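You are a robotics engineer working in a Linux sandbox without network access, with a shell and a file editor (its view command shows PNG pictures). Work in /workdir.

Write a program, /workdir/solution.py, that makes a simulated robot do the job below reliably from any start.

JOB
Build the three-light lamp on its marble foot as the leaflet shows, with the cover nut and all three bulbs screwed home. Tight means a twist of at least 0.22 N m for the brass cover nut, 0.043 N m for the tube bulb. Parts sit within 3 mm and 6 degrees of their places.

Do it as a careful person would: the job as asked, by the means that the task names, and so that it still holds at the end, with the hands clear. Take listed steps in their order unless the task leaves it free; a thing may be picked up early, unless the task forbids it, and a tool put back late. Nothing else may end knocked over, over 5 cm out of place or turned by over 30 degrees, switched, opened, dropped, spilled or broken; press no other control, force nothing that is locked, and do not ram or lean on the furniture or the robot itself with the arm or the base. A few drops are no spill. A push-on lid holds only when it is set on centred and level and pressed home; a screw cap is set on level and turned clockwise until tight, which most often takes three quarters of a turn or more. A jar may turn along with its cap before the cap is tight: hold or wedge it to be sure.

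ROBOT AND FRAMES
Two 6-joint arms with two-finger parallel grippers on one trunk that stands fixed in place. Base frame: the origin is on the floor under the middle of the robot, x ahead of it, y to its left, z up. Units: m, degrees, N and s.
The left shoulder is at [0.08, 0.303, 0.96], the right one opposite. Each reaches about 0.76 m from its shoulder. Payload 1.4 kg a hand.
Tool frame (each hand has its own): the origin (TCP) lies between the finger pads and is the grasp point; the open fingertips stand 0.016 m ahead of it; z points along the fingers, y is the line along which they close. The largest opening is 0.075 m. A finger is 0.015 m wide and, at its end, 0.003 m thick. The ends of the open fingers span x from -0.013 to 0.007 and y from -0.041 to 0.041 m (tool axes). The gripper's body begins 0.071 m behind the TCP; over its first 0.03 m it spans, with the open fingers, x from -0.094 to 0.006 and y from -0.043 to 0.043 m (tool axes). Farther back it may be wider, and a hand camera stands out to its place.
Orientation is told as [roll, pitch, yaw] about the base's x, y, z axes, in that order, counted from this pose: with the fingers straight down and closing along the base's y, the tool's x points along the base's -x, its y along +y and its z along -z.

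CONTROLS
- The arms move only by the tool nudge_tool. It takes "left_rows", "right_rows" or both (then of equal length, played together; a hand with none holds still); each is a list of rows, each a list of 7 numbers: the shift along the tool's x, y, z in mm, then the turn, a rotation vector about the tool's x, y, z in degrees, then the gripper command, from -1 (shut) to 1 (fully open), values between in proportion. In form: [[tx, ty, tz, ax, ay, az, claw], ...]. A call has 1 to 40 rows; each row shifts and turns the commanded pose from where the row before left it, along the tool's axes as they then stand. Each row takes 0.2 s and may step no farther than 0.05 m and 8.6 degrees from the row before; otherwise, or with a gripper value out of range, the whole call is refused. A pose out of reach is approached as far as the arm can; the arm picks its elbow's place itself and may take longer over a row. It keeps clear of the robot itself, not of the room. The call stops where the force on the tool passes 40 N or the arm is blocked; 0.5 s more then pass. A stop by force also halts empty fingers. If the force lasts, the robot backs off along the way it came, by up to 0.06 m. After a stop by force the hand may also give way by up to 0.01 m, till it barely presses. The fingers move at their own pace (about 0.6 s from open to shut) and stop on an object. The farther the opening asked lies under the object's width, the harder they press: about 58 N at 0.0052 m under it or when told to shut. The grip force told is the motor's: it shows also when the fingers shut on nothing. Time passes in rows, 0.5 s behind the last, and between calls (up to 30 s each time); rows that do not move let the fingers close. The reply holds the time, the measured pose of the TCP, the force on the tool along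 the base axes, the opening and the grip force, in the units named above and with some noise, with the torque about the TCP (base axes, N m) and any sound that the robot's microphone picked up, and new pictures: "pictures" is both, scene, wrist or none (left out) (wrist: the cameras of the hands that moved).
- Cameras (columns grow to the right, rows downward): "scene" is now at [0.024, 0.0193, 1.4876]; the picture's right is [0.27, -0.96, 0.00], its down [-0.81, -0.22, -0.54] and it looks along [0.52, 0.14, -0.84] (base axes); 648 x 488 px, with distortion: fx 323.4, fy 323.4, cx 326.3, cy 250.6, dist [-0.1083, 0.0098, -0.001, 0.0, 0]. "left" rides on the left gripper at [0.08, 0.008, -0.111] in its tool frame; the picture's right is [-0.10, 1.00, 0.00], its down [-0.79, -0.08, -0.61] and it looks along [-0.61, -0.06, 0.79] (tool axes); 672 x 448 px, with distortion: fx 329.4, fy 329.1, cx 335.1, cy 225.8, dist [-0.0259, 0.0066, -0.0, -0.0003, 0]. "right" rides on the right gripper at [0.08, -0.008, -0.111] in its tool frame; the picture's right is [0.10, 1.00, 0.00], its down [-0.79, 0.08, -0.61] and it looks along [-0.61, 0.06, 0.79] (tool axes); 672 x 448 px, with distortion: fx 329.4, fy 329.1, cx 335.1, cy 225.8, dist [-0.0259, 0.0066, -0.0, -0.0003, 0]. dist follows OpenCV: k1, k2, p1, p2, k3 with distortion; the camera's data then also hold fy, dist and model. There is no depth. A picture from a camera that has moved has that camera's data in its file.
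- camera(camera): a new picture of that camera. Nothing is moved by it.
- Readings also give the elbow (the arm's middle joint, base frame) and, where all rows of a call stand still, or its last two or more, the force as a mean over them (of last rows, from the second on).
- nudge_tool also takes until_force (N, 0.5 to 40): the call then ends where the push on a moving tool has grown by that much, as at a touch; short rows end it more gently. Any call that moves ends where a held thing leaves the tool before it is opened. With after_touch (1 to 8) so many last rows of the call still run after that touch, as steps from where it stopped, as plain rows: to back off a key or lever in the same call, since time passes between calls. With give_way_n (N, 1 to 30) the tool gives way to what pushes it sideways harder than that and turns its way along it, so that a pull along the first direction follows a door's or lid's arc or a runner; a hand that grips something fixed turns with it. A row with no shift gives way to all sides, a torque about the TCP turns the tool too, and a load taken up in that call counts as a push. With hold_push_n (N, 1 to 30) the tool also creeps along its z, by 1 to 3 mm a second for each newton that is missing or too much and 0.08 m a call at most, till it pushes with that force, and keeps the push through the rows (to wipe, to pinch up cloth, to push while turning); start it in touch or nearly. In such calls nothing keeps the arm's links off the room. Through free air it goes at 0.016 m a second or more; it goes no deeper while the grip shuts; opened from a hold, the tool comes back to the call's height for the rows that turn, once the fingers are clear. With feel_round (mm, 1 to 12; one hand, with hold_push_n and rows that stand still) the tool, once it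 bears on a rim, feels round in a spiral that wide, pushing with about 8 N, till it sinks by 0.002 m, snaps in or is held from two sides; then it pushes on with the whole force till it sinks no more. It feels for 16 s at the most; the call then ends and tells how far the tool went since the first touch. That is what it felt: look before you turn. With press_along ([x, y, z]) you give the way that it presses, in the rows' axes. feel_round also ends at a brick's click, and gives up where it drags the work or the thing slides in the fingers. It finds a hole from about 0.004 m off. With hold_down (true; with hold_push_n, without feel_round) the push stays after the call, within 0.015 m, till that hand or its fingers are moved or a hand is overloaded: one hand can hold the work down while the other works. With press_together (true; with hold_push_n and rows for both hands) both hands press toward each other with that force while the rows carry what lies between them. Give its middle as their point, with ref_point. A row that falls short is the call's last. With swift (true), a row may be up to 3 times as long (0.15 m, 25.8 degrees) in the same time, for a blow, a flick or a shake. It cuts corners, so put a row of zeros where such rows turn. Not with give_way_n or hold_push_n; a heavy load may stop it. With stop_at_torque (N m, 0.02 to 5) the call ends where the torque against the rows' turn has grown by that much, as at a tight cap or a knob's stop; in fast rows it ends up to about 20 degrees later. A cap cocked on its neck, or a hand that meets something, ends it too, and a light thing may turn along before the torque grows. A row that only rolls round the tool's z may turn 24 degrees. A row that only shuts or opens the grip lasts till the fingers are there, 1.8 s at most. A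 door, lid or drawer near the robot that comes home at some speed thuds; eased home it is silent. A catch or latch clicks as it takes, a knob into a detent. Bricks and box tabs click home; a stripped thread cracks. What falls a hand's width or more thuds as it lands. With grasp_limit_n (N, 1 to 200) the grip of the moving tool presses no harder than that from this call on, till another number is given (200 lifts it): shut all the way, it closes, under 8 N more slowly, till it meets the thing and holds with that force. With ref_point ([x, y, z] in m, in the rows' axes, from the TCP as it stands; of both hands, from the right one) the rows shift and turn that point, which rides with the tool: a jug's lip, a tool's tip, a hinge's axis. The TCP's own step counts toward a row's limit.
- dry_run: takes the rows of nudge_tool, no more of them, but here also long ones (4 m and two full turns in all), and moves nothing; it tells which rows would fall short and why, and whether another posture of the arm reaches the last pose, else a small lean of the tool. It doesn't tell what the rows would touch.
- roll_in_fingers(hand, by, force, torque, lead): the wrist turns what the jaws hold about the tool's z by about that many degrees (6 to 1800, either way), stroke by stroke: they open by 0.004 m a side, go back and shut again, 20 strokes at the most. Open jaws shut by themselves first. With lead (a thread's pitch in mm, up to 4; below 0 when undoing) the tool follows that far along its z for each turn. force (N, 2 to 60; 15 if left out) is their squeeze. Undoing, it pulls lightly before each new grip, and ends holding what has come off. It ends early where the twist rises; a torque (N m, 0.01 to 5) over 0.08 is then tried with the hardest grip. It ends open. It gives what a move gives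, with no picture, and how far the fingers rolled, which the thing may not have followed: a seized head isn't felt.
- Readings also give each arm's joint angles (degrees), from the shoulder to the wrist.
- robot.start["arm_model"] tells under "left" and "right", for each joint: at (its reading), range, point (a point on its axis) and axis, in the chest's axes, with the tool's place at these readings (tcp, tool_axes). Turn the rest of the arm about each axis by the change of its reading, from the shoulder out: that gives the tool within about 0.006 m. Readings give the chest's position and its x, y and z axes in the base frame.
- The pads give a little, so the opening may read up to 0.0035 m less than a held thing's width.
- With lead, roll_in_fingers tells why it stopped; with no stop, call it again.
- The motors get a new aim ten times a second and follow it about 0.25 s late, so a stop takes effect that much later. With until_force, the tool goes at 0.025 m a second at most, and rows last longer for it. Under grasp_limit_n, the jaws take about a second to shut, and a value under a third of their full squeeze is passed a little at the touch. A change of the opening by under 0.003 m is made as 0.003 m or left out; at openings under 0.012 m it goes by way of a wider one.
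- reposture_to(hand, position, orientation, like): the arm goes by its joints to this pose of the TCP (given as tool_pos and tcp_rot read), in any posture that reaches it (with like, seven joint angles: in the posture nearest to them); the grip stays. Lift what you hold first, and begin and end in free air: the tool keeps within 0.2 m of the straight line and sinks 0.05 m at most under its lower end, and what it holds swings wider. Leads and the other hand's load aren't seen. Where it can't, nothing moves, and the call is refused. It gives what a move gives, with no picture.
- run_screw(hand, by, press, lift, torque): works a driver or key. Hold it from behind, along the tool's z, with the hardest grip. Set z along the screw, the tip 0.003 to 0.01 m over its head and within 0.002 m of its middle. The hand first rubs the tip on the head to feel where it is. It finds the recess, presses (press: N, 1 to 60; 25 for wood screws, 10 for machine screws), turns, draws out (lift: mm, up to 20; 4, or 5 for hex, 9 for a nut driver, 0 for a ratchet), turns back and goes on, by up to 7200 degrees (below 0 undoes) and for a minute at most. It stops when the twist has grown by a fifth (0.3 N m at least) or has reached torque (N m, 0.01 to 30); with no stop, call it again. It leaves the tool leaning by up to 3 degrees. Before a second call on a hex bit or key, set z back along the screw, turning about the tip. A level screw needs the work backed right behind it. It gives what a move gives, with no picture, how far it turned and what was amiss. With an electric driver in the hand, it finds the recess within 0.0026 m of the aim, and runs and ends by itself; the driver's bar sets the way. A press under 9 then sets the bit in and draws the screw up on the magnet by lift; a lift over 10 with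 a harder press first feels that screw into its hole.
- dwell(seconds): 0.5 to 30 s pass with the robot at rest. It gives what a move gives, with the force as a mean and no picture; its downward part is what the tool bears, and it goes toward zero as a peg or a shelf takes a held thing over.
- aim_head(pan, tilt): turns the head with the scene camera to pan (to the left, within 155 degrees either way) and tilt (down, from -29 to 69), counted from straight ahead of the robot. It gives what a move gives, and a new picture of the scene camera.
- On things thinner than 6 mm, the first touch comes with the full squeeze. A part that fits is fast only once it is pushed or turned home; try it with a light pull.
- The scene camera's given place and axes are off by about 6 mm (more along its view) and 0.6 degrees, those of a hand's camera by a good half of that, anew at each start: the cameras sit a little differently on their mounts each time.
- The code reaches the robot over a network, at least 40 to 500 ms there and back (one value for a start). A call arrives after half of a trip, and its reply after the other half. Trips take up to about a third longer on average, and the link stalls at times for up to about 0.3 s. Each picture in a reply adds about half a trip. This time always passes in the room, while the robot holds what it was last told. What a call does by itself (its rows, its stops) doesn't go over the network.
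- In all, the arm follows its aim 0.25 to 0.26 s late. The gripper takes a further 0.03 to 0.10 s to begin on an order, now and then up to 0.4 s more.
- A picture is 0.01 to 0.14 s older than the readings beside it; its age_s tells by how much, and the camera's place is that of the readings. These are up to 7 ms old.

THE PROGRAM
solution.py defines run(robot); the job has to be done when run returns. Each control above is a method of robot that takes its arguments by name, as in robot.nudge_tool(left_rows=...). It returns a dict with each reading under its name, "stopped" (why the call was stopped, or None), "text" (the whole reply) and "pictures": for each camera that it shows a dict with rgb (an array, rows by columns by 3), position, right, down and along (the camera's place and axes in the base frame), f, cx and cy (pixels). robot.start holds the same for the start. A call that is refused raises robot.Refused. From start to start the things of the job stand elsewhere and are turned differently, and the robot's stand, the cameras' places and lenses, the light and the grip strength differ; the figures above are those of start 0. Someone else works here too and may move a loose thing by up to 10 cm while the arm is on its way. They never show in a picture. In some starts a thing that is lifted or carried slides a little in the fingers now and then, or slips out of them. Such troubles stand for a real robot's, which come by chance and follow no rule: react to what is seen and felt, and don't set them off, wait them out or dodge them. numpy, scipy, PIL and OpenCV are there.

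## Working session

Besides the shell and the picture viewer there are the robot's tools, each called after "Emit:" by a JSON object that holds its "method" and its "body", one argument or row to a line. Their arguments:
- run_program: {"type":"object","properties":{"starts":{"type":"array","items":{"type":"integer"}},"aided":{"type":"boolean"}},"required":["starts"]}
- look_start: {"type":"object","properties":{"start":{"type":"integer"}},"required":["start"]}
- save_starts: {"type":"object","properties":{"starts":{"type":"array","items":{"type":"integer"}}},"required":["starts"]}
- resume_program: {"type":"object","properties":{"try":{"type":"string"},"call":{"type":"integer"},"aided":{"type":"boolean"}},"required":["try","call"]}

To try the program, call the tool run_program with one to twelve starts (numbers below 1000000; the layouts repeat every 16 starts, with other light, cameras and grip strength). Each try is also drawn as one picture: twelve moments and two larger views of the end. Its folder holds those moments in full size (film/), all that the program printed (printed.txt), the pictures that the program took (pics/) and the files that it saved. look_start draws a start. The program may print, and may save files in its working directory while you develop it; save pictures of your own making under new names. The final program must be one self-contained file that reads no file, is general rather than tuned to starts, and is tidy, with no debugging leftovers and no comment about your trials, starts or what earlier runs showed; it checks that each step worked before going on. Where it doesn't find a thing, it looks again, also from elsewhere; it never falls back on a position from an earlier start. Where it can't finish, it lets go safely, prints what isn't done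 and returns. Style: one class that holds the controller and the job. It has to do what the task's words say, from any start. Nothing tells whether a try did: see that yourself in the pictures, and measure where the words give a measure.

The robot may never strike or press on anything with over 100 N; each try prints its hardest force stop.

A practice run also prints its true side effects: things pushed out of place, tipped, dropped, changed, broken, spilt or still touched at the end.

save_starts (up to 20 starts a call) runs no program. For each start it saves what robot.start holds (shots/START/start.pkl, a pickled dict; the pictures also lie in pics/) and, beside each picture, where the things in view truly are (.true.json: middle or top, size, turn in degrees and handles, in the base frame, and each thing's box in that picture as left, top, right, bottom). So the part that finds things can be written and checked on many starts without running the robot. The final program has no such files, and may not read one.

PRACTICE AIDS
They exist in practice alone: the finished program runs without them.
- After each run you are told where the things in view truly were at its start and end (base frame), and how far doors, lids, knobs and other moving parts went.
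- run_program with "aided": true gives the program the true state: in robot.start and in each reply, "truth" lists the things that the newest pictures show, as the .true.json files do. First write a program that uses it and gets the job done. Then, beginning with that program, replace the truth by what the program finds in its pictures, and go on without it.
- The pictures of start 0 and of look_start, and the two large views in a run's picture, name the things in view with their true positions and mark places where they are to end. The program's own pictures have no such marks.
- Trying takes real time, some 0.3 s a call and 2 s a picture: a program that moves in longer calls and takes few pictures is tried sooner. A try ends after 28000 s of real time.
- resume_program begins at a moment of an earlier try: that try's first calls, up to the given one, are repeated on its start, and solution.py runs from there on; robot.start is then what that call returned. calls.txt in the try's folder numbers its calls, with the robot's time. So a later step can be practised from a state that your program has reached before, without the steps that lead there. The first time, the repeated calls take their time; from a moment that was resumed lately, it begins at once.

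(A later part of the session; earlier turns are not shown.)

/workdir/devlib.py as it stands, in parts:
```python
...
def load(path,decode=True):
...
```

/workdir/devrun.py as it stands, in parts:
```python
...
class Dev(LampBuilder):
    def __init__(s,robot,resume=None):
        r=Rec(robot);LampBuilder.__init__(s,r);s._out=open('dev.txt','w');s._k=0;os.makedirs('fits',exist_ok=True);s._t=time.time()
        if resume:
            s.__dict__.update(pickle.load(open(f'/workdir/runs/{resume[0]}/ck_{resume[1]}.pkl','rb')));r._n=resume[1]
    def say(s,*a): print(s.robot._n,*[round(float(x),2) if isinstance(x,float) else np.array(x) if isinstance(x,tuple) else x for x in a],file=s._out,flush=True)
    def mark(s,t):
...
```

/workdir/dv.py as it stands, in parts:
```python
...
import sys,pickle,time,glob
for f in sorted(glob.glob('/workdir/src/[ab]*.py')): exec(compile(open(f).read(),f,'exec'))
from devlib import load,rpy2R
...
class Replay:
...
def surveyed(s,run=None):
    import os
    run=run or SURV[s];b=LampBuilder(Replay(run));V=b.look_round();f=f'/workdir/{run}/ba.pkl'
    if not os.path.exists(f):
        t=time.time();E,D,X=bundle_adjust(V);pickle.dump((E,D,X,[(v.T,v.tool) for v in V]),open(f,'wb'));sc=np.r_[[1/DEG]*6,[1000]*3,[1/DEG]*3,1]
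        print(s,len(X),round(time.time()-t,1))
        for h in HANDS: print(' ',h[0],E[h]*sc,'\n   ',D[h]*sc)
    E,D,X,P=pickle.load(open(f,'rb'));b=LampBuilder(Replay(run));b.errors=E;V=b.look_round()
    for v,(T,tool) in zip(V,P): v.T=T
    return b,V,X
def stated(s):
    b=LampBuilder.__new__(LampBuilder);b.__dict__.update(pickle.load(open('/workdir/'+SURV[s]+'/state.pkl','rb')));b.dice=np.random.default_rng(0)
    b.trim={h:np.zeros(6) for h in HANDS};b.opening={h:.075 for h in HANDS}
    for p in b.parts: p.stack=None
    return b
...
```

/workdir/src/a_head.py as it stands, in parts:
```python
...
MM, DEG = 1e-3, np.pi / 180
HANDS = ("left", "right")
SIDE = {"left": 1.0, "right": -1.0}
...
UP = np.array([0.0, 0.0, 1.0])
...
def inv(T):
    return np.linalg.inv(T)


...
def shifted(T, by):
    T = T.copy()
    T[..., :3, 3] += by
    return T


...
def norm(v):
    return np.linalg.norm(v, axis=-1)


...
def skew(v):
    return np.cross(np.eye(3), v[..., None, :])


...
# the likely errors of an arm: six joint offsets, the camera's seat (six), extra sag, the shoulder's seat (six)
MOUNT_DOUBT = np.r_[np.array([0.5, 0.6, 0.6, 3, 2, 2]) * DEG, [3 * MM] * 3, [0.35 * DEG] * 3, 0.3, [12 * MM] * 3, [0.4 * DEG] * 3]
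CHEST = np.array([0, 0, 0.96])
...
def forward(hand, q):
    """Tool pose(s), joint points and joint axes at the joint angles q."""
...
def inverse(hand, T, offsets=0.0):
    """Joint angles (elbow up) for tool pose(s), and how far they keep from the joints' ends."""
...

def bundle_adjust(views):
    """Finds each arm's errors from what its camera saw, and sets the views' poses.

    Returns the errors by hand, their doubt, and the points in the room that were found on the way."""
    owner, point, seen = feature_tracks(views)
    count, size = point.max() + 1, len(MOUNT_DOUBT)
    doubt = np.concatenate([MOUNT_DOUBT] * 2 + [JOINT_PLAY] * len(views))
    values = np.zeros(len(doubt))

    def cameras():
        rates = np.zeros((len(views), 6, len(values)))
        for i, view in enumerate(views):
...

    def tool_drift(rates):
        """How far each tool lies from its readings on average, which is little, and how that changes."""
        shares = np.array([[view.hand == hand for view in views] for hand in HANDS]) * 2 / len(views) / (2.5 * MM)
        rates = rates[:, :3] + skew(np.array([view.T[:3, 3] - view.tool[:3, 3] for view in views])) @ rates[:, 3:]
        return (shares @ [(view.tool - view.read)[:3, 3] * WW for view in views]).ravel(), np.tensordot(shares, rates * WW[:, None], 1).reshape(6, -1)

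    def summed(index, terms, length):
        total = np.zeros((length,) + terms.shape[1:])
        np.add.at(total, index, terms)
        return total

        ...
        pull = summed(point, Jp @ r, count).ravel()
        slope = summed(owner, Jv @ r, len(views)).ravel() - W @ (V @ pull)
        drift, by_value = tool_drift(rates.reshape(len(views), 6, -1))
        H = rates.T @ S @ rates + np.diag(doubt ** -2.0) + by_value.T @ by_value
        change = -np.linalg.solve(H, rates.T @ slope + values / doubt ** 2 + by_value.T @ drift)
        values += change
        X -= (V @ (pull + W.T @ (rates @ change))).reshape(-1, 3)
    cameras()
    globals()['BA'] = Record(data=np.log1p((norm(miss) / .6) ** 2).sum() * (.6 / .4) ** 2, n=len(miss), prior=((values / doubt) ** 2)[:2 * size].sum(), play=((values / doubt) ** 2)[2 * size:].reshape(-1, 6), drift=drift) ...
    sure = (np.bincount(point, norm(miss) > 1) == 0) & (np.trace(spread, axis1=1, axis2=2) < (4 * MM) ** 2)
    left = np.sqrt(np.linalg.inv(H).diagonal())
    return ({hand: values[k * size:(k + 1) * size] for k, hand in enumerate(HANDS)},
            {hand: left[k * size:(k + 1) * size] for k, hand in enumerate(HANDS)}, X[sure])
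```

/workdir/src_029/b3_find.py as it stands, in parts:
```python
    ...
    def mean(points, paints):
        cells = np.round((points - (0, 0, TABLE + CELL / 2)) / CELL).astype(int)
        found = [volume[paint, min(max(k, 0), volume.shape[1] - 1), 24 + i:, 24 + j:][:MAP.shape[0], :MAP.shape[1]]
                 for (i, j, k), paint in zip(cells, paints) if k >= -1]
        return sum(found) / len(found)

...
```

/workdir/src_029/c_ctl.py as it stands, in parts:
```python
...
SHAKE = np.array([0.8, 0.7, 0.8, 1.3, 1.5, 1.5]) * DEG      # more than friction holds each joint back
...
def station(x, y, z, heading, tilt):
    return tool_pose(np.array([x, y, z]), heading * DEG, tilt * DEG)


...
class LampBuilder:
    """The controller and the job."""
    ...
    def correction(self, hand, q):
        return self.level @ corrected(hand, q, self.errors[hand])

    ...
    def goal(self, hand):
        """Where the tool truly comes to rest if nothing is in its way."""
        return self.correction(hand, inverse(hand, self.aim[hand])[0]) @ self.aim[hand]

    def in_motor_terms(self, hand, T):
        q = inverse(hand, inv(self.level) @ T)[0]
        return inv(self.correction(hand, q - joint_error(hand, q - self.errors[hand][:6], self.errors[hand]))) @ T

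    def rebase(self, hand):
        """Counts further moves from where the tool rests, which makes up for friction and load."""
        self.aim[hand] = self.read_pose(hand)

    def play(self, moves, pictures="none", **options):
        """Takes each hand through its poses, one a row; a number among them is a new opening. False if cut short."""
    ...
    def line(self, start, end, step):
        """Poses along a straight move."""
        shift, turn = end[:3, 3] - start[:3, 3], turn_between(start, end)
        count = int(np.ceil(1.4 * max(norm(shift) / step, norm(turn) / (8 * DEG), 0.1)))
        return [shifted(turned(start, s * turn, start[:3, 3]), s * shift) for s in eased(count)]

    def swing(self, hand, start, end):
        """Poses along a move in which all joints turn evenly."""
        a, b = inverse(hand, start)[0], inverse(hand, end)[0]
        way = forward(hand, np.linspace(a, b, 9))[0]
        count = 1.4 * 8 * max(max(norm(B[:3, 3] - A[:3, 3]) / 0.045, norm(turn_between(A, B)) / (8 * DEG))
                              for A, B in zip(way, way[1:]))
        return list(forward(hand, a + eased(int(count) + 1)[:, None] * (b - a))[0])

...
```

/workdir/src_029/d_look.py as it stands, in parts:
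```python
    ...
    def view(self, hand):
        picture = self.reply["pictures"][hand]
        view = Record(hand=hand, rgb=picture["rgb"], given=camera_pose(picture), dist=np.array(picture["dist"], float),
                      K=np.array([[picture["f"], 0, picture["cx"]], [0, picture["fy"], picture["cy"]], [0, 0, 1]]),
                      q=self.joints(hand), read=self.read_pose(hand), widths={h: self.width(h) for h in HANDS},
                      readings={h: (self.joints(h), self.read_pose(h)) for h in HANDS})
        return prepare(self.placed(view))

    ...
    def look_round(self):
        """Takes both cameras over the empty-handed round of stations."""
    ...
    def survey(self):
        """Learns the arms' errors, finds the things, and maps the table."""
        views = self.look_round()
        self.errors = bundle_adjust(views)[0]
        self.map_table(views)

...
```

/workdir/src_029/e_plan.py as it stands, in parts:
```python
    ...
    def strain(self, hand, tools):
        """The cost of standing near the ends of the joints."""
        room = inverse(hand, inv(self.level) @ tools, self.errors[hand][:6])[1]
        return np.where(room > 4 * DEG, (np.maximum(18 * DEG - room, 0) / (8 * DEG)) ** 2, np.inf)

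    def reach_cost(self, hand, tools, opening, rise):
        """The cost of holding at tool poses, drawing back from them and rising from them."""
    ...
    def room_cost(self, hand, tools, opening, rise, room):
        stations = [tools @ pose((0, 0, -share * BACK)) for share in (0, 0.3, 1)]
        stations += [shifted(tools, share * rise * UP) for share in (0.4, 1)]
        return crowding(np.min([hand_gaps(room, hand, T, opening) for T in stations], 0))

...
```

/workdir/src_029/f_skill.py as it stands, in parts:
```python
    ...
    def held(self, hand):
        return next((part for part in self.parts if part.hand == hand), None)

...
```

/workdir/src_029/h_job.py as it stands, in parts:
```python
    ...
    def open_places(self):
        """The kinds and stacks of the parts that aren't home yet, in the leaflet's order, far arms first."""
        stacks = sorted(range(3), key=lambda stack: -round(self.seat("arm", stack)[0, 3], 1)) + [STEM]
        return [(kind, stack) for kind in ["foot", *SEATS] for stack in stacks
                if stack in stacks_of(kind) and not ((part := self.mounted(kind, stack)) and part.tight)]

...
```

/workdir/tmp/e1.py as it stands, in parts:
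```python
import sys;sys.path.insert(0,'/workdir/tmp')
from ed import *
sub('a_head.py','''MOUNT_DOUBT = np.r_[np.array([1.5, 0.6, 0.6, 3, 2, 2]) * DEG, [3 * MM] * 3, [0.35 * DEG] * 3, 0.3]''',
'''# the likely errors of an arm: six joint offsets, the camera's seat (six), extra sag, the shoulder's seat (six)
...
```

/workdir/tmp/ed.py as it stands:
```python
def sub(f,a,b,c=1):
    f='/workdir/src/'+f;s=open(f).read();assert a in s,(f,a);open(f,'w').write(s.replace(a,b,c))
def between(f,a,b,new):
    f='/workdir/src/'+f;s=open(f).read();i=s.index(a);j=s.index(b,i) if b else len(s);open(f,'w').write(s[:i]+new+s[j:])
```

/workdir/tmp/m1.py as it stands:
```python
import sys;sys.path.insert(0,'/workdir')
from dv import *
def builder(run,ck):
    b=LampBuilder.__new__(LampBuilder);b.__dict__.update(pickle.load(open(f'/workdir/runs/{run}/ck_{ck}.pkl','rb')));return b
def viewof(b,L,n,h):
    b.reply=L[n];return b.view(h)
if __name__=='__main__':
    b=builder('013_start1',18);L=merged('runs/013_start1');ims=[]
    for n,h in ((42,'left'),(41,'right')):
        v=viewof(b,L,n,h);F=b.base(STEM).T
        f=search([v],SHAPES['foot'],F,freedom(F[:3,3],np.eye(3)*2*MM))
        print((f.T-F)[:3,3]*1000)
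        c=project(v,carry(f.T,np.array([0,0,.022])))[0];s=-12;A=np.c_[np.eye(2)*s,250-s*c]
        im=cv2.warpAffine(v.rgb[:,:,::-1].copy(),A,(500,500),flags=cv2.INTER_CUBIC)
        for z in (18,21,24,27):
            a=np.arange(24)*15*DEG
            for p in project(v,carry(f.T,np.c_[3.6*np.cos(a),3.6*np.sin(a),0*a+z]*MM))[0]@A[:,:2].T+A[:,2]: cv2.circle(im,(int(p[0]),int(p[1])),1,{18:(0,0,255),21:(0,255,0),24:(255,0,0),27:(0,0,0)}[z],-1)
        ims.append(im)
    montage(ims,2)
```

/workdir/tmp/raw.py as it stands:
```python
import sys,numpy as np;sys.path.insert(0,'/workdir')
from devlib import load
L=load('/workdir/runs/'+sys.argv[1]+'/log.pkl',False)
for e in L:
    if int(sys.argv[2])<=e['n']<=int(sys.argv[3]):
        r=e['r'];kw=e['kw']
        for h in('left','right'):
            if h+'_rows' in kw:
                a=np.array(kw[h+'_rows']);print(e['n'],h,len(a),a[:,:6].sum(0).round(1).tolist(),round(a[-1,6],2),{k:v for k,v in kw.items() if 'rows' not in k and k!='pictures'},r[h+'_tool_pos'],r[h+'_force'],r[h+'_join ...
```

```bash
cd /workdir; cat > tmp/e2.py <<'E'
import sys;sys.path.insert(0,'/workdir/tmp')
from ed import *
sub('a_head.py','''MOUNT_DOUBT = np.r_[np.array([0.5, 0.6, 0.6, 3, 2, 2]) * DEG, [3 * MM] * 3, [0.35 * DEG] * 3, 0.3, [12 * MM] * 3, [0.4 * DEG] * 3]''',
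'''MOUNT_DOUBT = np.r_[np.array([0.6, 0.6, 0.6, 3, 2, 2]) * DEG, [3 * MM] * 3, [0.35 * DEG] * 3, 0.3,
                    np.array([12, 5, 4]) * MM, [0.45 * DEG] * 3]''')
between('a_head.py','    def tool_drift','    def summed','''    def tool_drift(rates):
        """How far each tool lies beside its readings on average, which is little, and how that changes."""
        shares = np.array([[view.hand == hand for view in views] for hand in HANDS]) * 2 / len(views) / (2.5 * MM)
        rates = rates[:, :3] + skew(np.array([(view.T - view.tool)[:3, 3] for view in views])) @ rates[:, 3:]
        return ((shares @ [(view.tool - view.read)[:2, 3] for view in views]).ravel(),
                np.tensordot(shares, rates[:, :2], 1).reshape(4, -1))

''')
between('a_head.py',"    globals()['BA']",None,'''    return {hand: values[k * size:(k + 1) * size] for k, hand in enumerate(HANDS)}
''')
sub('a_head.py','''    """Finds each arm's errors from what its camera saw, and sets the views' poses.

    Returns the errors by hand, their doubt, and the points in the room that were found on the way."""''','''    """Finds each arm's errors from what its camera saw, and sets the views' poses."""''')
sub('d_look.py','bundle_adjust(views)[0]','bundle_adjust(views)')
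between('c_ctl.py','    def in_motor_terms','    def rebase','''    def in_motor_terms(self, hand, T):
        read = T
        for _ in range(3):
            read = inv(self.correction(hand, inverse(hand, read)[0])) @ T
        return read

''')
sub('e_plan.py','''        room = inverse(hand, inv(self.level) @ tools, self.errors[hand][:6])[1]''','''        errors = self.errors[hand]
        room = inverse(hand, shifted(inv(self.level) @ tools, -errors[13:16]), errors[:6])[1]''')
s=open('/workdir/dv.py').read()
i=s.index("    if not os.path.exists(f):\n        t=time");j=s.index("def stated")
s=s[:i]+'''    if not os.path.exists(f): E=bundle_adjust(V);pickle.dump((E,[(v.T,v.tool) for v in V]),open(f,'wb'))
    E,P=pickle.load(open(f,'rb'));b=LampBuilder(Replay(run));b.errors=E;V=b.look_round()
    for v,(T,tool) in zip(V,P): v.T=T
    return b,V,None
'''+s[j:]
s=s.replace('/ba.pkl','/ba2.pkl')
open('/workdir/dv.py','w').write(s)
s=open('/workdir/devrun.py').read()
s=s.replace("r._n=resume[1]","r._n=resume[1]\n            s.errors={h:np.r_[e,np.zeros(19-len(e))] for h,e in s.errors.items()}")
open('/workdir/devrun.py','w').write(s)
s=open('/workdir/tmp/m1.py').read()
s=s.replace("'rb')));return b","'rb')));b.errors={h:np.r_[e,np.zeros(19-len(e))] for h,e in b.errors.items()};return b")
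open('/workdir/tmp/m1.py','w').write(s)
E
python tmp/e2.py; cat > solution.py <<'E'
import sys,pickle
sys.path.insert(0,'/workdir')
from devrun import *
def run(robot):
    b=LampBuilder(robot);b.heard=lambda:None;out=[];dice=np.random.default_rng(1)
    def way(h,T):
        q=inverse(h,T)[0];ways = SHAKE * (2 * np.indices([2] * 6).reshape(6, -1).T - 1)
        return q,ways[norm((forward(h, q + ways)[0] - T)[:, :3, 3] * (1, 1, 2)).argmin()]
    alt=lambda a:a*(-1.)**np.arange(len(a))
    def method(m,h,T):
        q,w=way(h,T)
        if m==0: return list(forward(h,q+np.outer([1,-.85,.7,-.55,.4,-.25,.1,0],w))[0])
        if m==1: return list(forward(h,q+np.outer(np.r_[alt(np.linspace(1,.15,16)),0],w))[0])
        if m==2: return list(forward(h,q+np.outer(np.r_[np.repeat(alt(np.linspace(.55,.1,8)),2),0],w))[0])
        d=inverse(h,shifted(T,.01*UP))[0]-q;d=np.sign(d)*np.maximum(abs(d),1.2*DEG)
        return list(forward(h,q+np.outer([.5,1,1,.8,.55,.3,.1,0],d))[0])
    for st in ((.40,.17,.95,-25,25),(.33,.2,.93,-50,15)):
        P={h:station(st[0],st[1]*SIDE[h],st[2],st[3]*SIDE[h],st[4]) for h in HANDS}
        b.play({h:b.swing(h,b.goal(h),P[h]) for h in HANDS})
        for m in range(4):
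            for r in range(5):
                T={h:shifted(P[h],dice.normal(0,2*MM,3)) for h in HANDS};rec=[]
                b.play({h:b.line(b.goal(h),T[h],.01)+method(m,h,T[h]) for h in HANDS})
                rec.append([(b.tool(h)-T[h])[:3,3] for h in HANDS])
                b.play({h:b.line(T[h],shifted(T[h],-7*MM*UP),.003) for h in HANDS})
                rec.append([(b.tool(h)-T[h])[:3,3] for h in HANDS])
                out.append(rec)
    pickle.dump(np.array(out).reshape(2,4,5,2,2,3)*1000,open('out.pkl','wb'))
E
```

```text
(no output)
```

Emit:
{"method": "run_program", "body": {
  "starts": [7,2,8]
}}

```text
start 7: the program ran to its end; ended at 214 s after 82 calls; force stops 0; side effects: none; picture: runs/032_start7/film.png
truly, at the start (base frame, m): marble lamp foot middle [0.416, 0.023, 0.799], turned 4.0 degrees; turned red column middle [0.196, -0.156, 0.769], turned 97.0 degrees; brass arm hub middle [0.364, -0.155, 0.751], turned -97.0 degrees; black lamp arm middle [0.278, -0.267, 0.78], turned 16.0 degrees; brass drip cup middle [0.241, 0.283, 0.745], turned -87.0 degrees; cream candle sleeve middle [0.428, 0.158, 0.765], turned -87.0 degrees; indigo candle shade middle [0.246, 0.531, 0.775], turned 171.0 degrees; black lamp arm middle [0.264, 0.021, 0.78], turned 155.0 degrees; brass drip cup middle [0.354, 0.197, 0.745], turned -57.0 degrees; cream candle sleeve middle [0.248, 0.164, 0.765], turned 123.0 degrees; indigo candle shade middle [0.418, 0.55, 0.775], turned -133.0 degrees; black lamp arm middle [0.306, -0.372, 0.78], turned -178.0 degrees; brass drip cup middle [0.457, 0.249, 0.745], turned -75.0 degrees; cream candle sleeve middle [0.356, 0.274, 0.765], turned 30.0 degrees; indigo candle shade middle [0.388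, 0.412, 0.775], turned -91.0 degrees; brass cover nut middle [0.273, -0.11, 0.761], turned 5.0 degrees
truly, at the end (base frame, m): marble lamp foot middle [0.416, 0.023, 0.799], turned 4.0 degrees; turned red column middle [0.196, -0.156, 0.769], turned 97.0 degrees; brass arm hub middle [0.364, -0.155, 0.751], turned -97.0 degrees; black lamp arm middle [0.278, -0.267, 0.78], turned 16.0 degrees; brass drip cup middle [0.241, 0.283, 0.745], turned -87.0 degrees; cream candle sleeve middle [0.428, 0.158, 0.765], turned -87.0 degrees; indigo candle shade middle [0.246, 0.531, 0.775], turned 171.0 degrees; black lamp arm middle [0.264, 0.021, 0.78], turned 155.0 degrees; brass drip cup middle [0.354, 0.197, 0.745], turned -57.0 degrees; cream candle sleeve middle [0.248, 0.164, 0.765], turned 123.0 degrees; indigo candle shade middle [0.418, 0.55, 0.775], turned -133.0 degrees; black lamp arm middle [0.306, -0.372, 0.78], turned -178.0 degrees; brass drip cup middle [0.457, 0.249, 0.745], turned -75.0 degrees; cream candle sleeve middle [0.356, 0.274, 0.765], turned 30.0 degrees; indigo candle shade middle [0.388, 0.412, 0.775], turned -91.0 degrees; brass cover nut middle [0.273, -0.11, 0.761], turned 5.0 degrees

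start 2: the program ran to its end; ended at 237 s after 82 calls; force stops 0; side effects: none; picture: runs/032_start2/film.png
truly, at the start (base frame, m): marble lamp foot middle [0.48, 0.18, 0.799], turned -90.0 degrees; turned red column middle [0.403, 0.033, 0.769], turned 48.0 degrees; brass arm hub middle [0.319, 0.047, 0.751], turned 5.0 degrees; black lamp arm middle [0.427, -0.183, 0.78], turned 45.0 degrees; brass drip cup middle [0.354, 0.13, 0.745], turned 54.0 degrees; cream candle sleeve middle [0.362, 0.4, 0.765], turned 45.0 degrees; indigo candle shade middle [0.36, 0.648, 0.775], turned 109.0 degrees; black lamp arm middle [0.304, -0.108, 0.78], turned -80.0 degrees; brass drip cup middle [0.437, 0.335, 0.745], turned 19.0 degrees; cream candle sleeve middle [0.348, 0.33, 0.765], turned -10.0 degrees; indigo candle shade middle [0.521, 0.606, 0.775], turned 148.0 degrees; black lamp arm middle [0.513, -0.138, 0.78], turned 86.0 degrees; brass drip cup middle [0.526, 0.302, 0.745], turned -121.0 degrees; cream candle sleeve middle [0.314, 0.266, 0.765], turned 154.0 degrees; indigo candle shade middle [0.542, 0.417, 0.775], turned -94.0 degrees; brass cover nut middle [0.375, -0.072, 0.761], turned 2.0 degrees
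truly, at the end (base frame, m): marble lamp foot middle [0.48, 0.18, 0.799], turned -90.0 degrees; turned red column middle [0.403, 0.033, 0.769], turned 48.0 degrees; brass arm hub middle [0.319, 0.047, 0.751], turned 5.0 degrees; black lamp arm middle [0.427, -0.183, 0.78], turned 45.0 degrees; brass drip cup middle [0.354, 0.13, 0.745], turned 54.0 degrees; cream candle sleeve middle [0.362, 0.4, 0.765], turned 45.0 degrees; indigo candle shade middle [0.36, 0.648, 0.775], turned 109.0 degrees; black lamp arm middle [0.304, -0.108, 0.78], turned -80.0 degrees; brass drip cup middle [0.437, 0.335, 0.745], turned 19.0 degrees; cream candle sleeve middle [0.348, 0.33, 0.765], turned -10.0 degrees; indigo candle shade middle [0.521, 0.606, 0.775], turned 148.0 degrees; black lamp arm middle [0.513, -0.138, 0.78], turned 86.0 degrees; brass drip cup middle [0.526, 0.302, 0.745], turned -121.0 degrees; cream candle sleeve middle [0.314, 0.266, 0.765], turned 154.0 degrees; indigo candle shade middle [0.542, 0.417, 0.775], turned -94.0 degrees; brass cover nut middle [0.375, -0.072, 0.761], turned 2.0 degrees

start 8: the program ran to its end; ended at 201 s after 82 calls; force stops 0; side effects: none; picture: runs/032_start8/film.png
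truly, at the start (base frame, m): marble lamp foot middle [0.568, 0.111, 0.799], turned 168.0 degrees; turned red column middle [0.482, -0.037, 0.769], turned -163.0 degrees; brass arm hub middle [0.368, -0.072, 0.751], turned 18.0 degrees; black lamp arm middle [0.391, -0.34, 0.78], turned 17.0 degrees; brass drip cup middle [0.435, 0.194, 0.745], turned 99.0 degrees; cream candle sleeve middle [0.393, 0.275, 0.765], turned -9.0 degrees; indigo candle shade middle [0.439, 0.547, 0.775], turned -91.0 degrees; black lamp arm middle [0.441, -0.174, 0.78], turned -30.0 degrees; brass drip cup middle [0.529, 0.245, 0.745], turned -94.0 degrees; cream candle sleeve middle [0.388, 0.365, 0.765], turned -103.0 degrees; indigo candle shade middle [0.589, 0.536, 0.775], turned -8.0 degrees; black lamp arm middle [0.54, -0.176, 0.78], turned -67.0 degrees; brass drip cup middle [0.604, 0.262, 0.745], turned -87.0 degrees; cream candle sleeve middle [0.491, 0.329, 0.765], turned -29.0 degrees; indigo candle shade middle [0.588, 0.374, 0.775], turned -99.0 degrees; brass cover nut middle [0.417, 0.067, 0.761], turned -151.0 degrees
truly, at the end (base frame, m): marble lamp foot middle [0.568, 0.111, 0.799], turned 168.0 degrees; turned red column middle [0.482, -0.037, 0.769], turned -163.0 degrees; brass arm hub middle [0.368, -0.072, 0.751], turned 18.0 degrees; black lamp arm middle [0.391, -0.34, 0.78], turned 17.0 degrees; brass drip cup middle [0.435, 0.194, 0.745], turned 99.0 degrees; cream candle sleeve middle [0.393, 0.275, 0.765], turned -9.0 degrees; indigo candle shade middle [0.439, 0.547, 0.775], turned -91.0 degrees; black lamp arm middle [0.441, -0.174, 0.78], turned -30.0 degrees; brass drip cup middle [0.529, 0.245, 0.745], turned -94.0 degrees; cream candle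 sleeve middle [0.388, 0.365, 0.765], turned -103.0 degrees; indigo candle shade middle [0.589, 0.536, 0.775], turned -8.0 degrees; black lamp arm middle [0.54, -0.176, 0.78], turned -67.0 degrees; brass drip cup middle [0.604, 0.262, 0.745], turned -87.0 degrees; indigo candle shade middle [0.588, 0.374, 0.775], turned -99.0 degrees; brass cover nut middle [0.417, 0.067, 0.761], turned -151.0 degrees; tube bulb middle [0.36, -0.231, 0.752], turned -177.0 degrees
```

```bash
cd /workdir; python - <<'E'
import pickle,numpy as np
np.set_printoptions(precision=2,suppress=True,linewidth=170)
for s in (7,2,8):
    A=pickle.load(open(f'runs/032_start{s}/out.pkl','rb'))  # st,m,rep,phase,hand,xyz
    for m in range(4):
        a=A[:,m];rest=a[:,:,0];low=a[:,:,1]
        print(s,m,'rest sd',np.sqrt(rest.var(1,ddof=1).mean((0,1))),'low sd',np.sqrt(low.var(1,ddof=1).mean((0,1))),'drift',(low-rest).mean(1).reshape(4,3).round(1).tolist())
E
grep -n . runs/032_start7/calls.txt | sed -n 3,8p | cut -c1-100; grep -n . runs/032_start8/calls.txt | sed -n 3,8p | cut -c1-100
```

```text
7 0 rest sd [0.5  0.37 0.44] low sd [0.39 0.38 0.48] drift [[0.9, -0.6, -5.0], [0.4, -0.1, -5.2], [0.4, -0.2, -5.3], [0.2, -0.2, -5.6]]
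7 1 rest sd [0.52 0.47 0.62] low sd [0.46 0.52 0.59] drift [[0.3, -0.0, -4.8], [0.7, 0.4, -4.5], [0.8, -0.1, -4.8], [0.1, 0.4, -5.1]]
7 2 rest sd [0.44 0.66 0.44] low sd [0.43 0.6  0.55] drift [[0.6, -0.0, -5.2], [0.8, -0.0, -4.4], [0.6, -0.5, -5.0], [0.3, -0.2, -5.4]]
7 3 rest sd [0.6  0.53 0.56] low sd [0.47 0.35 0.53] drift [[-0.0, 0.1, -6.5], [0.4, -0.1, -6.6], [0.3, -0.1, -6.5], [-0.2, 0.1, -7.1]]
2 0 rest sd [0.54 0.52 0.48] low sd [0.65 0.38 0.81] drift [[-0.2, -0.0, -4.9], [0.3, 0.0, -5.5], [-0.3, -0.5, -4.8], [0.4, 0.5, -5.5]]
2 1 rest sd [0.47 0.53 0.64] low sd [0.6  0.38 0.8 ] drift [[0.3, -0.2, -5.2], [0.2, 0.2, -5.5], [0.5, -0.3, -5.0], [-0.0, 0.7, -4.8]]
2 2 rest sd [0.54 0.4  0.43] low sd [0.54 0.35 0.68] drift [[0.3, 0.1, -5.2], [0.3, 0.7, -4.3], [0.4, 0.2, -5.7], [0.9, -0.1, -4.9]]
2 3 rest sd [0.52 0.53 0.92] low sd [0.57 0.36 0.54] drift [[0.1, 0.1, -7.1], [-0.4, -0.2, -6.6], [-0.9, 0.4, -6.7], [0.2, -0.1, -6.6]]
8 0 rest sd [0.39 0.46 0.39] low sd [0.29 0.34 0.56] drift [[0.6, 0.0, -4.6], [0.3, -0.1, -4.9], [0.1, 0.0, -5.3], [0.5, 0.5, -5.2]]
8 1 rest sd [0.35 0.41 0.35] low sd [0.34 0.35 0.58] drift [[0.6, -0.5, -4.6], [0.5, 0.1, -4.8], [0.3, -0.2, -5.1], [0.6, 0.6, -4.8]]
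8 2 rest sd [0.36 0.26 0.5 ] low sd [0.31 0.44 0.49] drift [[0.1, 0.2, -4.6], [0.4, 0.1, -4.6], [0.3, 0.0, -5.1], [0.6, 0.1, -4.9]]
8 3 rest sd [0.5  0.51 0.73] low sd [0.38 0.48 0.52] drift [[0.2, 0.1, -6.4], [0.2, -0.1, -6.7], [-0.1, 0.3, -6.7], [0.2, 0.0, -7.0]]
3:3 6.8 s nudge_tool
4:4 9.6 s nudge_tool
5:5 11.2 s nudge_tool
6:6 13.8 s nudge_tool
7:7 15.3 s nudge_tool
8:8 18.1 s nudge_tool
3:3 5.8 s nudge_tool
4:4 8.5 s nudge_tool
5:5 9.9 s nudge_tool
6:6 12.3 s nudge_tool
7:7 13.7 s nudge_tool
8:8 16.4 s nudge_tool
```

```bash
cd /workdir; python - <<'E'
import pickle,numpy as np
np.set_printoptions(precision=2,suppress=True,linewidth=170)
for s in (7,2,8):
    A=pickle.load(open(f'runs/032_start{s}/out.pkl','rb'))
    a=A-A.mean(2,keepdims=True)
    print(s,[round(np.corrcoef(a[:,:3,:,0,:,k].ravel(),a[:,:3,:,1,:,k].ravel())[0,1],2) for k in range(3)],'sd of drift',(a[:,:3,:,1]-a[:,:3,:,0]).std((0,1,2,3))*1.12)
    print(' mean rest by method',A[:,:,:,0].mean(2).transpose(0,2,1,3).reshape(4,12).round(1))
A=pickle.load(open(f'runs/032_start7/out.pkl','rb'));print(A[0,:3,:,:,0].reshape(15,6))
E
```

```text
7 [np.float64(-0.07), np.float64(0.37), np.float64(0.21)] sd of drift [0.67 0.57 0.66]
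 mean rest by method [[-0.3  0.4 -0.4  0.4  0.3 -0.8  0.5  0.1 -1.   1.1 -0.4  0.8]
 [-0.5 -0.1 -0.8 -0.4 -0.3 -1.3 -0.9  0.3 -2.  -0.3  0.3  0.5]
 [ 0.9 -0.2 -1.2  0.6  0.1 -0.9  1.  -0.2 -0.8  1.5 -0.8  1.3]
 [ 0.3  0.3 -1.3  0.2 -0.1 -1.8  0.3  0.5 -1.3  1.5  0.9  0.4]]
2 [np.float64(-0.18), np.float64(0.46), np.float64(0.34)] sd of drift [0.86 0.46 0.77]
 mean rest by method [[ 0.9 -0.3 -0.5  0.8  0.3 -0.5  0.7 -0.9 -0.6  1.2 -1.   2.2]
 [ 0.2 -0.1 -0.2  0.2 -0.  -0.8  0.4  0.  -0.8  0.9  0.9  1. ]
 [ 1.5 -0.3 -0.7  1.  -0.1 -0.6  1.6 -0.9 -0.2  2.5 -1.6  1.7]
 [ 0.7  0.  -0.9  0.7 -0.1 -1.   0.7  0.5 -0.8  1.4  0.5  0.6]]
8 [np.float64(0.04), np.float64(0.36), np.float64(0.38)] sd of drift [0.47 0.43 0.55]
 mean rest by method [[-0.1 -0.2 -0.5  0.5  0.5 -1.3  0.5 -0.8 -1.4  0.6 -0.5  0.9]
 [-0.1  0.3 -0.5 -0.3  0.1 -0.8 -0.4  0.3 -1.3 -0.1  0.6  0.8]
 [ 0.9 -0.2 -1.2  0.6 -0.1 -1.   1.2 -0.9 -0.5  1.5 -0.8  0.9]
 [ 0.3  0.2 -1.5  0.2  0.2 -1.4  0.2  0.5 -1.2  1.2  0.4  0.4]]
[[-0.91  0.38 -0.03  0.24 -0.79 -5.95]
 [-0.26  0.47 -1.18  0.4  -0.31 -5.7 ]
 [-0.65 -0.03 -0.39  0.8  -0.02 -4.71]
 [-0.36  0.95 -0.67  0.79  0.67 -5.09]
 [ 0.71  0.33  0.41  0.56 -0.44 -5.39]
 [ 0.13  0.66 -1.19  0.48  1.38 -6.8 ]
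 [ 0.41 -0.05 -0.43  0.07  0.26 -4.92]
 [ 1.01  0.63 -0.61  0.28  0.15 -4.99]
 [-0.31  0.24 -0.32  1.24 -0.24 -6.35]
 [ 0.82 -0.02 -1.26  1.69 -0.3  -4.87]
 [ 0.55  0.19 -1.12  1.11  0.91 -6.02]
 [-0.13 -0.28 -0.78  1.13 -0.46 -6.2 ]
 [ 0.49  0.13 -1.56  0.65 -1.15 -6.37]
 [ 0.6   0.43 -0.84  1.46  0.94 -6.15]
 [ 0.99 -0.23 -0.73  1.34 -0.11 -6.44]]
```

```bash
cd /workdir; python tmp/raw.py 029_start3 44 47 | cut -c1-220; ./lg 029_start3 40 46 all; python tmp/raw.py 029_start6 427 428 | cut -c1-220;  ./lg 029_start6 420 430 all; ./lg 029_start3 90 102
```

```text
44 left 9 [1.9, 0.9, 3.1, -0.3, -0.1, 0.0] 0.63 {} [0.3442, -0.169, 0.8264] [0.5, -0.8, 0.0] [60.6, 59.6, 0.0, 50.4, 52.7, 108.4, 57.6] 0.0616  
46 left 4 [-3.2, -2.0, 19.4, 0.6, -0.6, 0.1] 0.63 {} [0.3554, -0.1737, 0.8172] [-0.3, 1.3, 0.0] [59.9, 61.4, 0.0, 49.5, 50.2, 108.5, 56.4] 0.0616  
47 left 1 [0.0, 0.0, 0.0, 0.0, 0.0, 0.0] 1.0 {'grasp_limit_n': 200} [0.3557, -0.1745, 0.8166] [0.2, -0.1, -0.3] [59.9, 61.4, 0.0, 49.7, 49.8, 108.5, 56.5] 0.0745  
40   fit rest foot l 0.94 708 [-0.1 -0.4  0.5]
40 rests foot [-0.4 -1.2  0.8]
40 ===== column 3 clock 155.4 real 197 cpu 30
40 leg column direct left 0.01
41   fit rest column l 0.81 741 [ 0.3 -0.7 -0.2]
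41 rests column [ 0.9 -2.1 -0.2]
42 settle left [ 3.  -3.1 -4.1] [-0.1 -0.4  0. ]
43 settle left [ 0.5 -0.7  3.4] [-0.3  0.1 -0.1]
44 settle left [-1.3  2.9 -6.2] [0.6 0.5 0.3]
45   fit rest column l 0.83 850 [ 0.1 -0.1  0.3]
45 rests column [ 0.2 -0.4  0.4]
46 SETBACK the fingers met something beside the column
428 right 5 [-1.2, 2.7, 24.7, 0.0, -0.0, 0.0] 0.17 {} [0.5833, -0.1511, 0.7943] [-1.5, -0.7, -0.5] [17.1, 55.0, 0.0, 68.0, 30.0, 95.0, 3.4] 0.0439  
420 lowered [-0.6  1.  -1. ] [0.1, -0.4, 2.0]
423   fit parts12 l 0.65 2942 [-0.6 -0.4  1.1 -0. ]
423 lamp [-1.7 -1.1  1.6] -0.03 0.65 1
423   fit parts2 l 0.74 759 [ 0.6  0.1  0.9 -0.7 -2.4 -0. ]
423   fit seated l 0.71 681 [-0.8 -0.   0.7  0.   0.   0. ]
423 seated [1.2 0.  1.9] 0.0 0.71 681
423   fit parts2 r 0.68 430 [-0.7  0.8 -0.7  0.2  0.2  0.1]
423   fit seated r 0.7 438 [-0.1 -0.8  0.   0.   0.   0. ]
423 seated [0.2 1.2 0.1] 0.0 0.7 438
423 ===== bulb 0 clock 998.5 real 1210 cpu 78
423 leg bulb direct right 0.52
425   fit rest bulb r 0.68 205 [-0.4 -0.3  0.4]
425 rests bulb [-1.2 -0.8  0.6]
426 settle right [0.4 0.1 2.7] [ 0.3 -0.4 -0.2]
427   fit rest bulb r 0.71 250 [-0.3  0.7 -0.1]
427 rests bulb [-0.8  2.  -0.1]
428 SETBACK the fingers met something beside the bulb
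90 lamp [-0.8 -0.   1.2] 0.0 0.87 1
90 seated [-0.3 -2.4 -0.8] 0.0 0.75 1013
90 seated [ 3.  -0.  -1.1] 0.0 0.65 653
90 ===== arm 0 clock 277.8 real 311 cpu 36
90 leg arm direct right 0.32
92 rests arm [-2.2  3.4 -2. ]
94 rests arm [ 0.5 -0.   0.1]
96 gripped arm right 30.0 [-0.5 -2.1 -3.1] -0.8 43.2
97 ===== mount arm 0 clock 297.6 real 327 cpu 37
97 SETBACK the arm can't be brought to its seat as it is held
97 ===== arm 0 clock 297.6 real 327 cpu 37
97 leg arm table right 4.45
100 set down [2.5 2.8 0.2] [ 0.5 -0.3 -0.1] [0.3, -0.1, -0.2]
102 rests arm [-5.  -1.8 -2.2]
102 ===== arm 0 clock 312.9 real 345 cpu 38
102 leg arm direct right 0.59
```

```bash
cd /workdir; cat > tmp/n6.py <<'E'
import re,glob,numpy as np,sys
sys.path.insert(0,'/workdir')
from devlib import load
np.set_printoptions(precision=1,suppress=True,linewidth=170)
rows=[]
for d in sorted(glob.glob('/workdir/runs/029_start*')):
    L={e['n']:e['r'] for e in load(d+'/log.pkl')};prev=None
    for l in open(d+'/dev.txt'):
        m=re.match(r'(\d+) settle (\w+) \[(.*?)\]',l)
        if m:
            n=int(m[1]);v=np.array(m[3].split(),float);q=np.array(L[n][m[2]+'_joint angles'])
            if prev and prev[0]==n-1: rows.append(np.r_[int(d[-1]),n,prev[1],v,q[[0,1,3,4,5,6]]])
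            prev=(n,v)
R=np.array(rows);print(len(R));big=np.linalg.norm(R[:,5:8],axis=1)
for lo,hi in ((0,55),(55,70),(70,85),(85,100),(100,120),(120,180)):
    k=(R[:,10]>=lo)&(R[:,10]<hi)
    if k.any(): print(lo,hi,k.sum(),np.sqrt((R[k,5:8]**2).mean(0)))
for s in np.unique(R[:,0]): k=R[:,0]==s;print(s,k.sum(),np.sqrt((R[k,5:8]**2).mean(0)),'slope z',round((R[k,4]@R[k,7])/(R[k,4]@R[k,4]),2))
print(R[np.argsort(-big)[:16]])
E
python tmp/n6.py
```

```text
268
0 55 26 [0.9 1.  2.5]
55 70 46 [0.7 0.7 1.5]
70 85 65 [0.7 0.7 1.1]
85 100 67 [0.6 0.8 0.8]
100 120 43 [0.9 0.6 0.9]
120 180 21 [0.6 0.4 0.5]
0.0 26 [0.6 0.6 0.8] slope z 0.01
2.0 35 [1.1 1.  1.2] slope z -0.15
3.0 24 [0.6 0.9 1.9] slope z -0.4
4.0 11 [0.7 1.  1.6] slope z -0.23
5.0 52 [0.6 0.5 0.9] slope z -0.01
6.0 48 [0.8 0.8 1.3] slope z -0.14
7.0 19 [0.8 0.9 1.9] slope z -0.25
8.0 53 [0.7 0.6 1.1] slope z -0.11
[[  3.   44.    0.5  -0.7   3.4  -1.3   2.9  -6.2  60.6  59.6  50.4  52.7 108.4  57.6]
 [  7.  144.    0.2   1.6  -0.5  -0.    0.6   5.6  41.4  52.6  43.4  60.6 106.1  34.3]
 [  4.  118.    1.2  -0.2   1.9  -0.9  -0.2  -4.5  41.7  35.2  73.8  52.5  83.6 -25.4]
 [  6.  535.    1.7   0.5   1.1  -1.7  -0.7  -4.1  49.9  43.2  52.   54.6  93.5   6.2]
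 [  2.   62.    8.6  -1.3  -3.5   4.2   1.3   0.8  29.9  28.8 106.7  36.5  56.9 -78.1]
 [  2.  258.    0.2   0.5   2.   -0.7  -1.2  -3.9  33.3  26.8  89.6  36.1 106.1  31.2]
 [  6.  322.    1.6  -0.7   3.6  -1.2   1.6  -3.6  47.6  43.3  56.1  50.3  82.6 -12.3]
 [  6.  321.   -2.3   0.5  -4.1   1.6  -0.7   3.6  47.4  43.8  54.   51.4  82.4 -12.3]
 [  3.  285.    1.6  -1.1   3.9  -0.3   0.4  -3.8  36.2  39.3  64.7  51.3  56.6 -57. ]
 [  3.   43.    3.   -3.1  -4.1   0.5  -0.7   3.4  60.6  59.2  49.1  53.4 108.2  57.3]
 [  3.   37.   -9.    6.2   3.6  -0.9   1.   -3.2  42.2  28.8 105.9  19.5  90.7   2.7]
 [  7.  145.   -0.    0.6   5.6   0.   -1.6  -3.   41.2  53.   44.3  60.  106.1  34.5]
 [  4.   34.   -4.9   8.1   3.6  -0.4   2.7  -1.8  52.4  33.1  99.   27.1  82.9 -22.6]
 [  8.  454.    1.8   0.3   1.6  -0.9   0.9  -3.   -6.2  67.3  45.   65.9  90.9  37.4]
 [  6.  326.    1.2  -0.8   0.8  -0.7  -1.2   2.9  47.7  42.9  57.4  48.9  82.  -12.6]
 [  6.  530.    0.4   0.5  -0.8   0.6  -2.1   2.1  49.8  44.4  48.6  56.6  93.6   6.3]]
```

```bash
cd /workdir; cat > tmp/n7.py <<'E'
import sys;sys.path.insert(0,'/workdir/tmp')
from m1 import *
b=builder('029_start3',97);p=b.held('right');H=HOLDS['arm'];print((inv(H.T[p.hold_index])@p.hold).round(3))
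for st in range(3):
  seat=b.seat('arm',st)
  for hold in (H.T[p.hold_index],p.hold):
    T=(seat@hold)[None];print(st,b.reach_cost('right',T,np.array([.039]),.045),b.room_cost('right',T,np.array([.039]),.045,b.room(but=[p])),inverse('right',T)[0]/DEG)
print(b.open_places()[:3])
E
python tmp/n7.py; ./lg 029_start3 90 97 all
```

```text
[[ 1.   -0.    0.03 -0.  ]
 [ 0.    1.   -0.02  0.  ]
 [-0.03  0.02  1.   -0.  ]
 [ 0.    0.    0.    1.  ]]
0 [0.16] [0.] [[ 54.32  51.24  52.68  50.59 106.38  30.6 ]]
0 [inf] [0.] [[ 54.34  54.67  45.53  56.34 106.76  31.34]]
1 [1.43] [0.] [[ 49.91  27.44  90.67  61.95  60.   -90.11]]
1 [0.82] [0.] [[ 50.72  25.93  92.28  59.9   61.5  -88.29]]
2 [inf] [0.] [[ 39.73  71.64  13.76 118.37 108.86 143.73]]
2 [inf] [0.] [[ 38.97  71.24  13.76 118.13 107.22 143.03]]
[('arm', 0), ('arm', 2), ('arm', 1)]
90   fit parts2 l 0.87 706 [-0.3 -0.   0.8  0. ]
90 lamp [-0.8 -0.   1.2] 0.0 0.87 1
90   fit parts2 l 0.85 710 [ 0.2 -0.1 -0.2 -0.3 -0.8  0. ]
90   fit seated l 0.75 1013 [ 1.4 -0.8 -0.3  0.   0.   0.1]
90 seated [-0.3 -2.4 -0.8] 0.0 0.75 1013
90   fit parts2 r 0.62 283 [-0.8  0.3 -0.5  0.4 -0.3  0. ]
90   fit seated r 0.65 653 [ 0.7  1.9 -0.5  0.   0.   0.1]
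90 seated [ 3.  -0.  -1.1] 0.0 0.65 653
90 ===== arm 0 clock 277.8 real 311 cpu 36
90 leg arm direct right 0.32
92   fit rest arm r 0.72 830 [-0.7  1.2 -1.3  0.1]
92 rests arm [-2.2  3.4 -2. ]
93 settle right [0.9 0.4 0.6] [ 0.1 -0.3  0.1]
94   fit rest arm r 0.72 1004 [ 0.2 -0.   0.1 -0. ]
94 rests arm [ 0.5 -0.   0.1]
96 gripped arm right 30.0 [-0.5 -2.1 -3.1] -0.8 43.2
97   fit held arm r 0.67 1080 [ 0.7 -0.2 -1.1 -0.3 -0.4  0.1  0.3]
97 hold moved arm [ 0.1  0.3 -1.5] [-0.8 -1.3 -0.6]
97 ===== mount arm 0 clock 297.6 real 327 cpu 37
97 SETBACK the arm can't be brought to its seat as it is held
97 ===== arm 0 clock 297.6 real 327 cpu 37
97 leg arm table right 4.45
```

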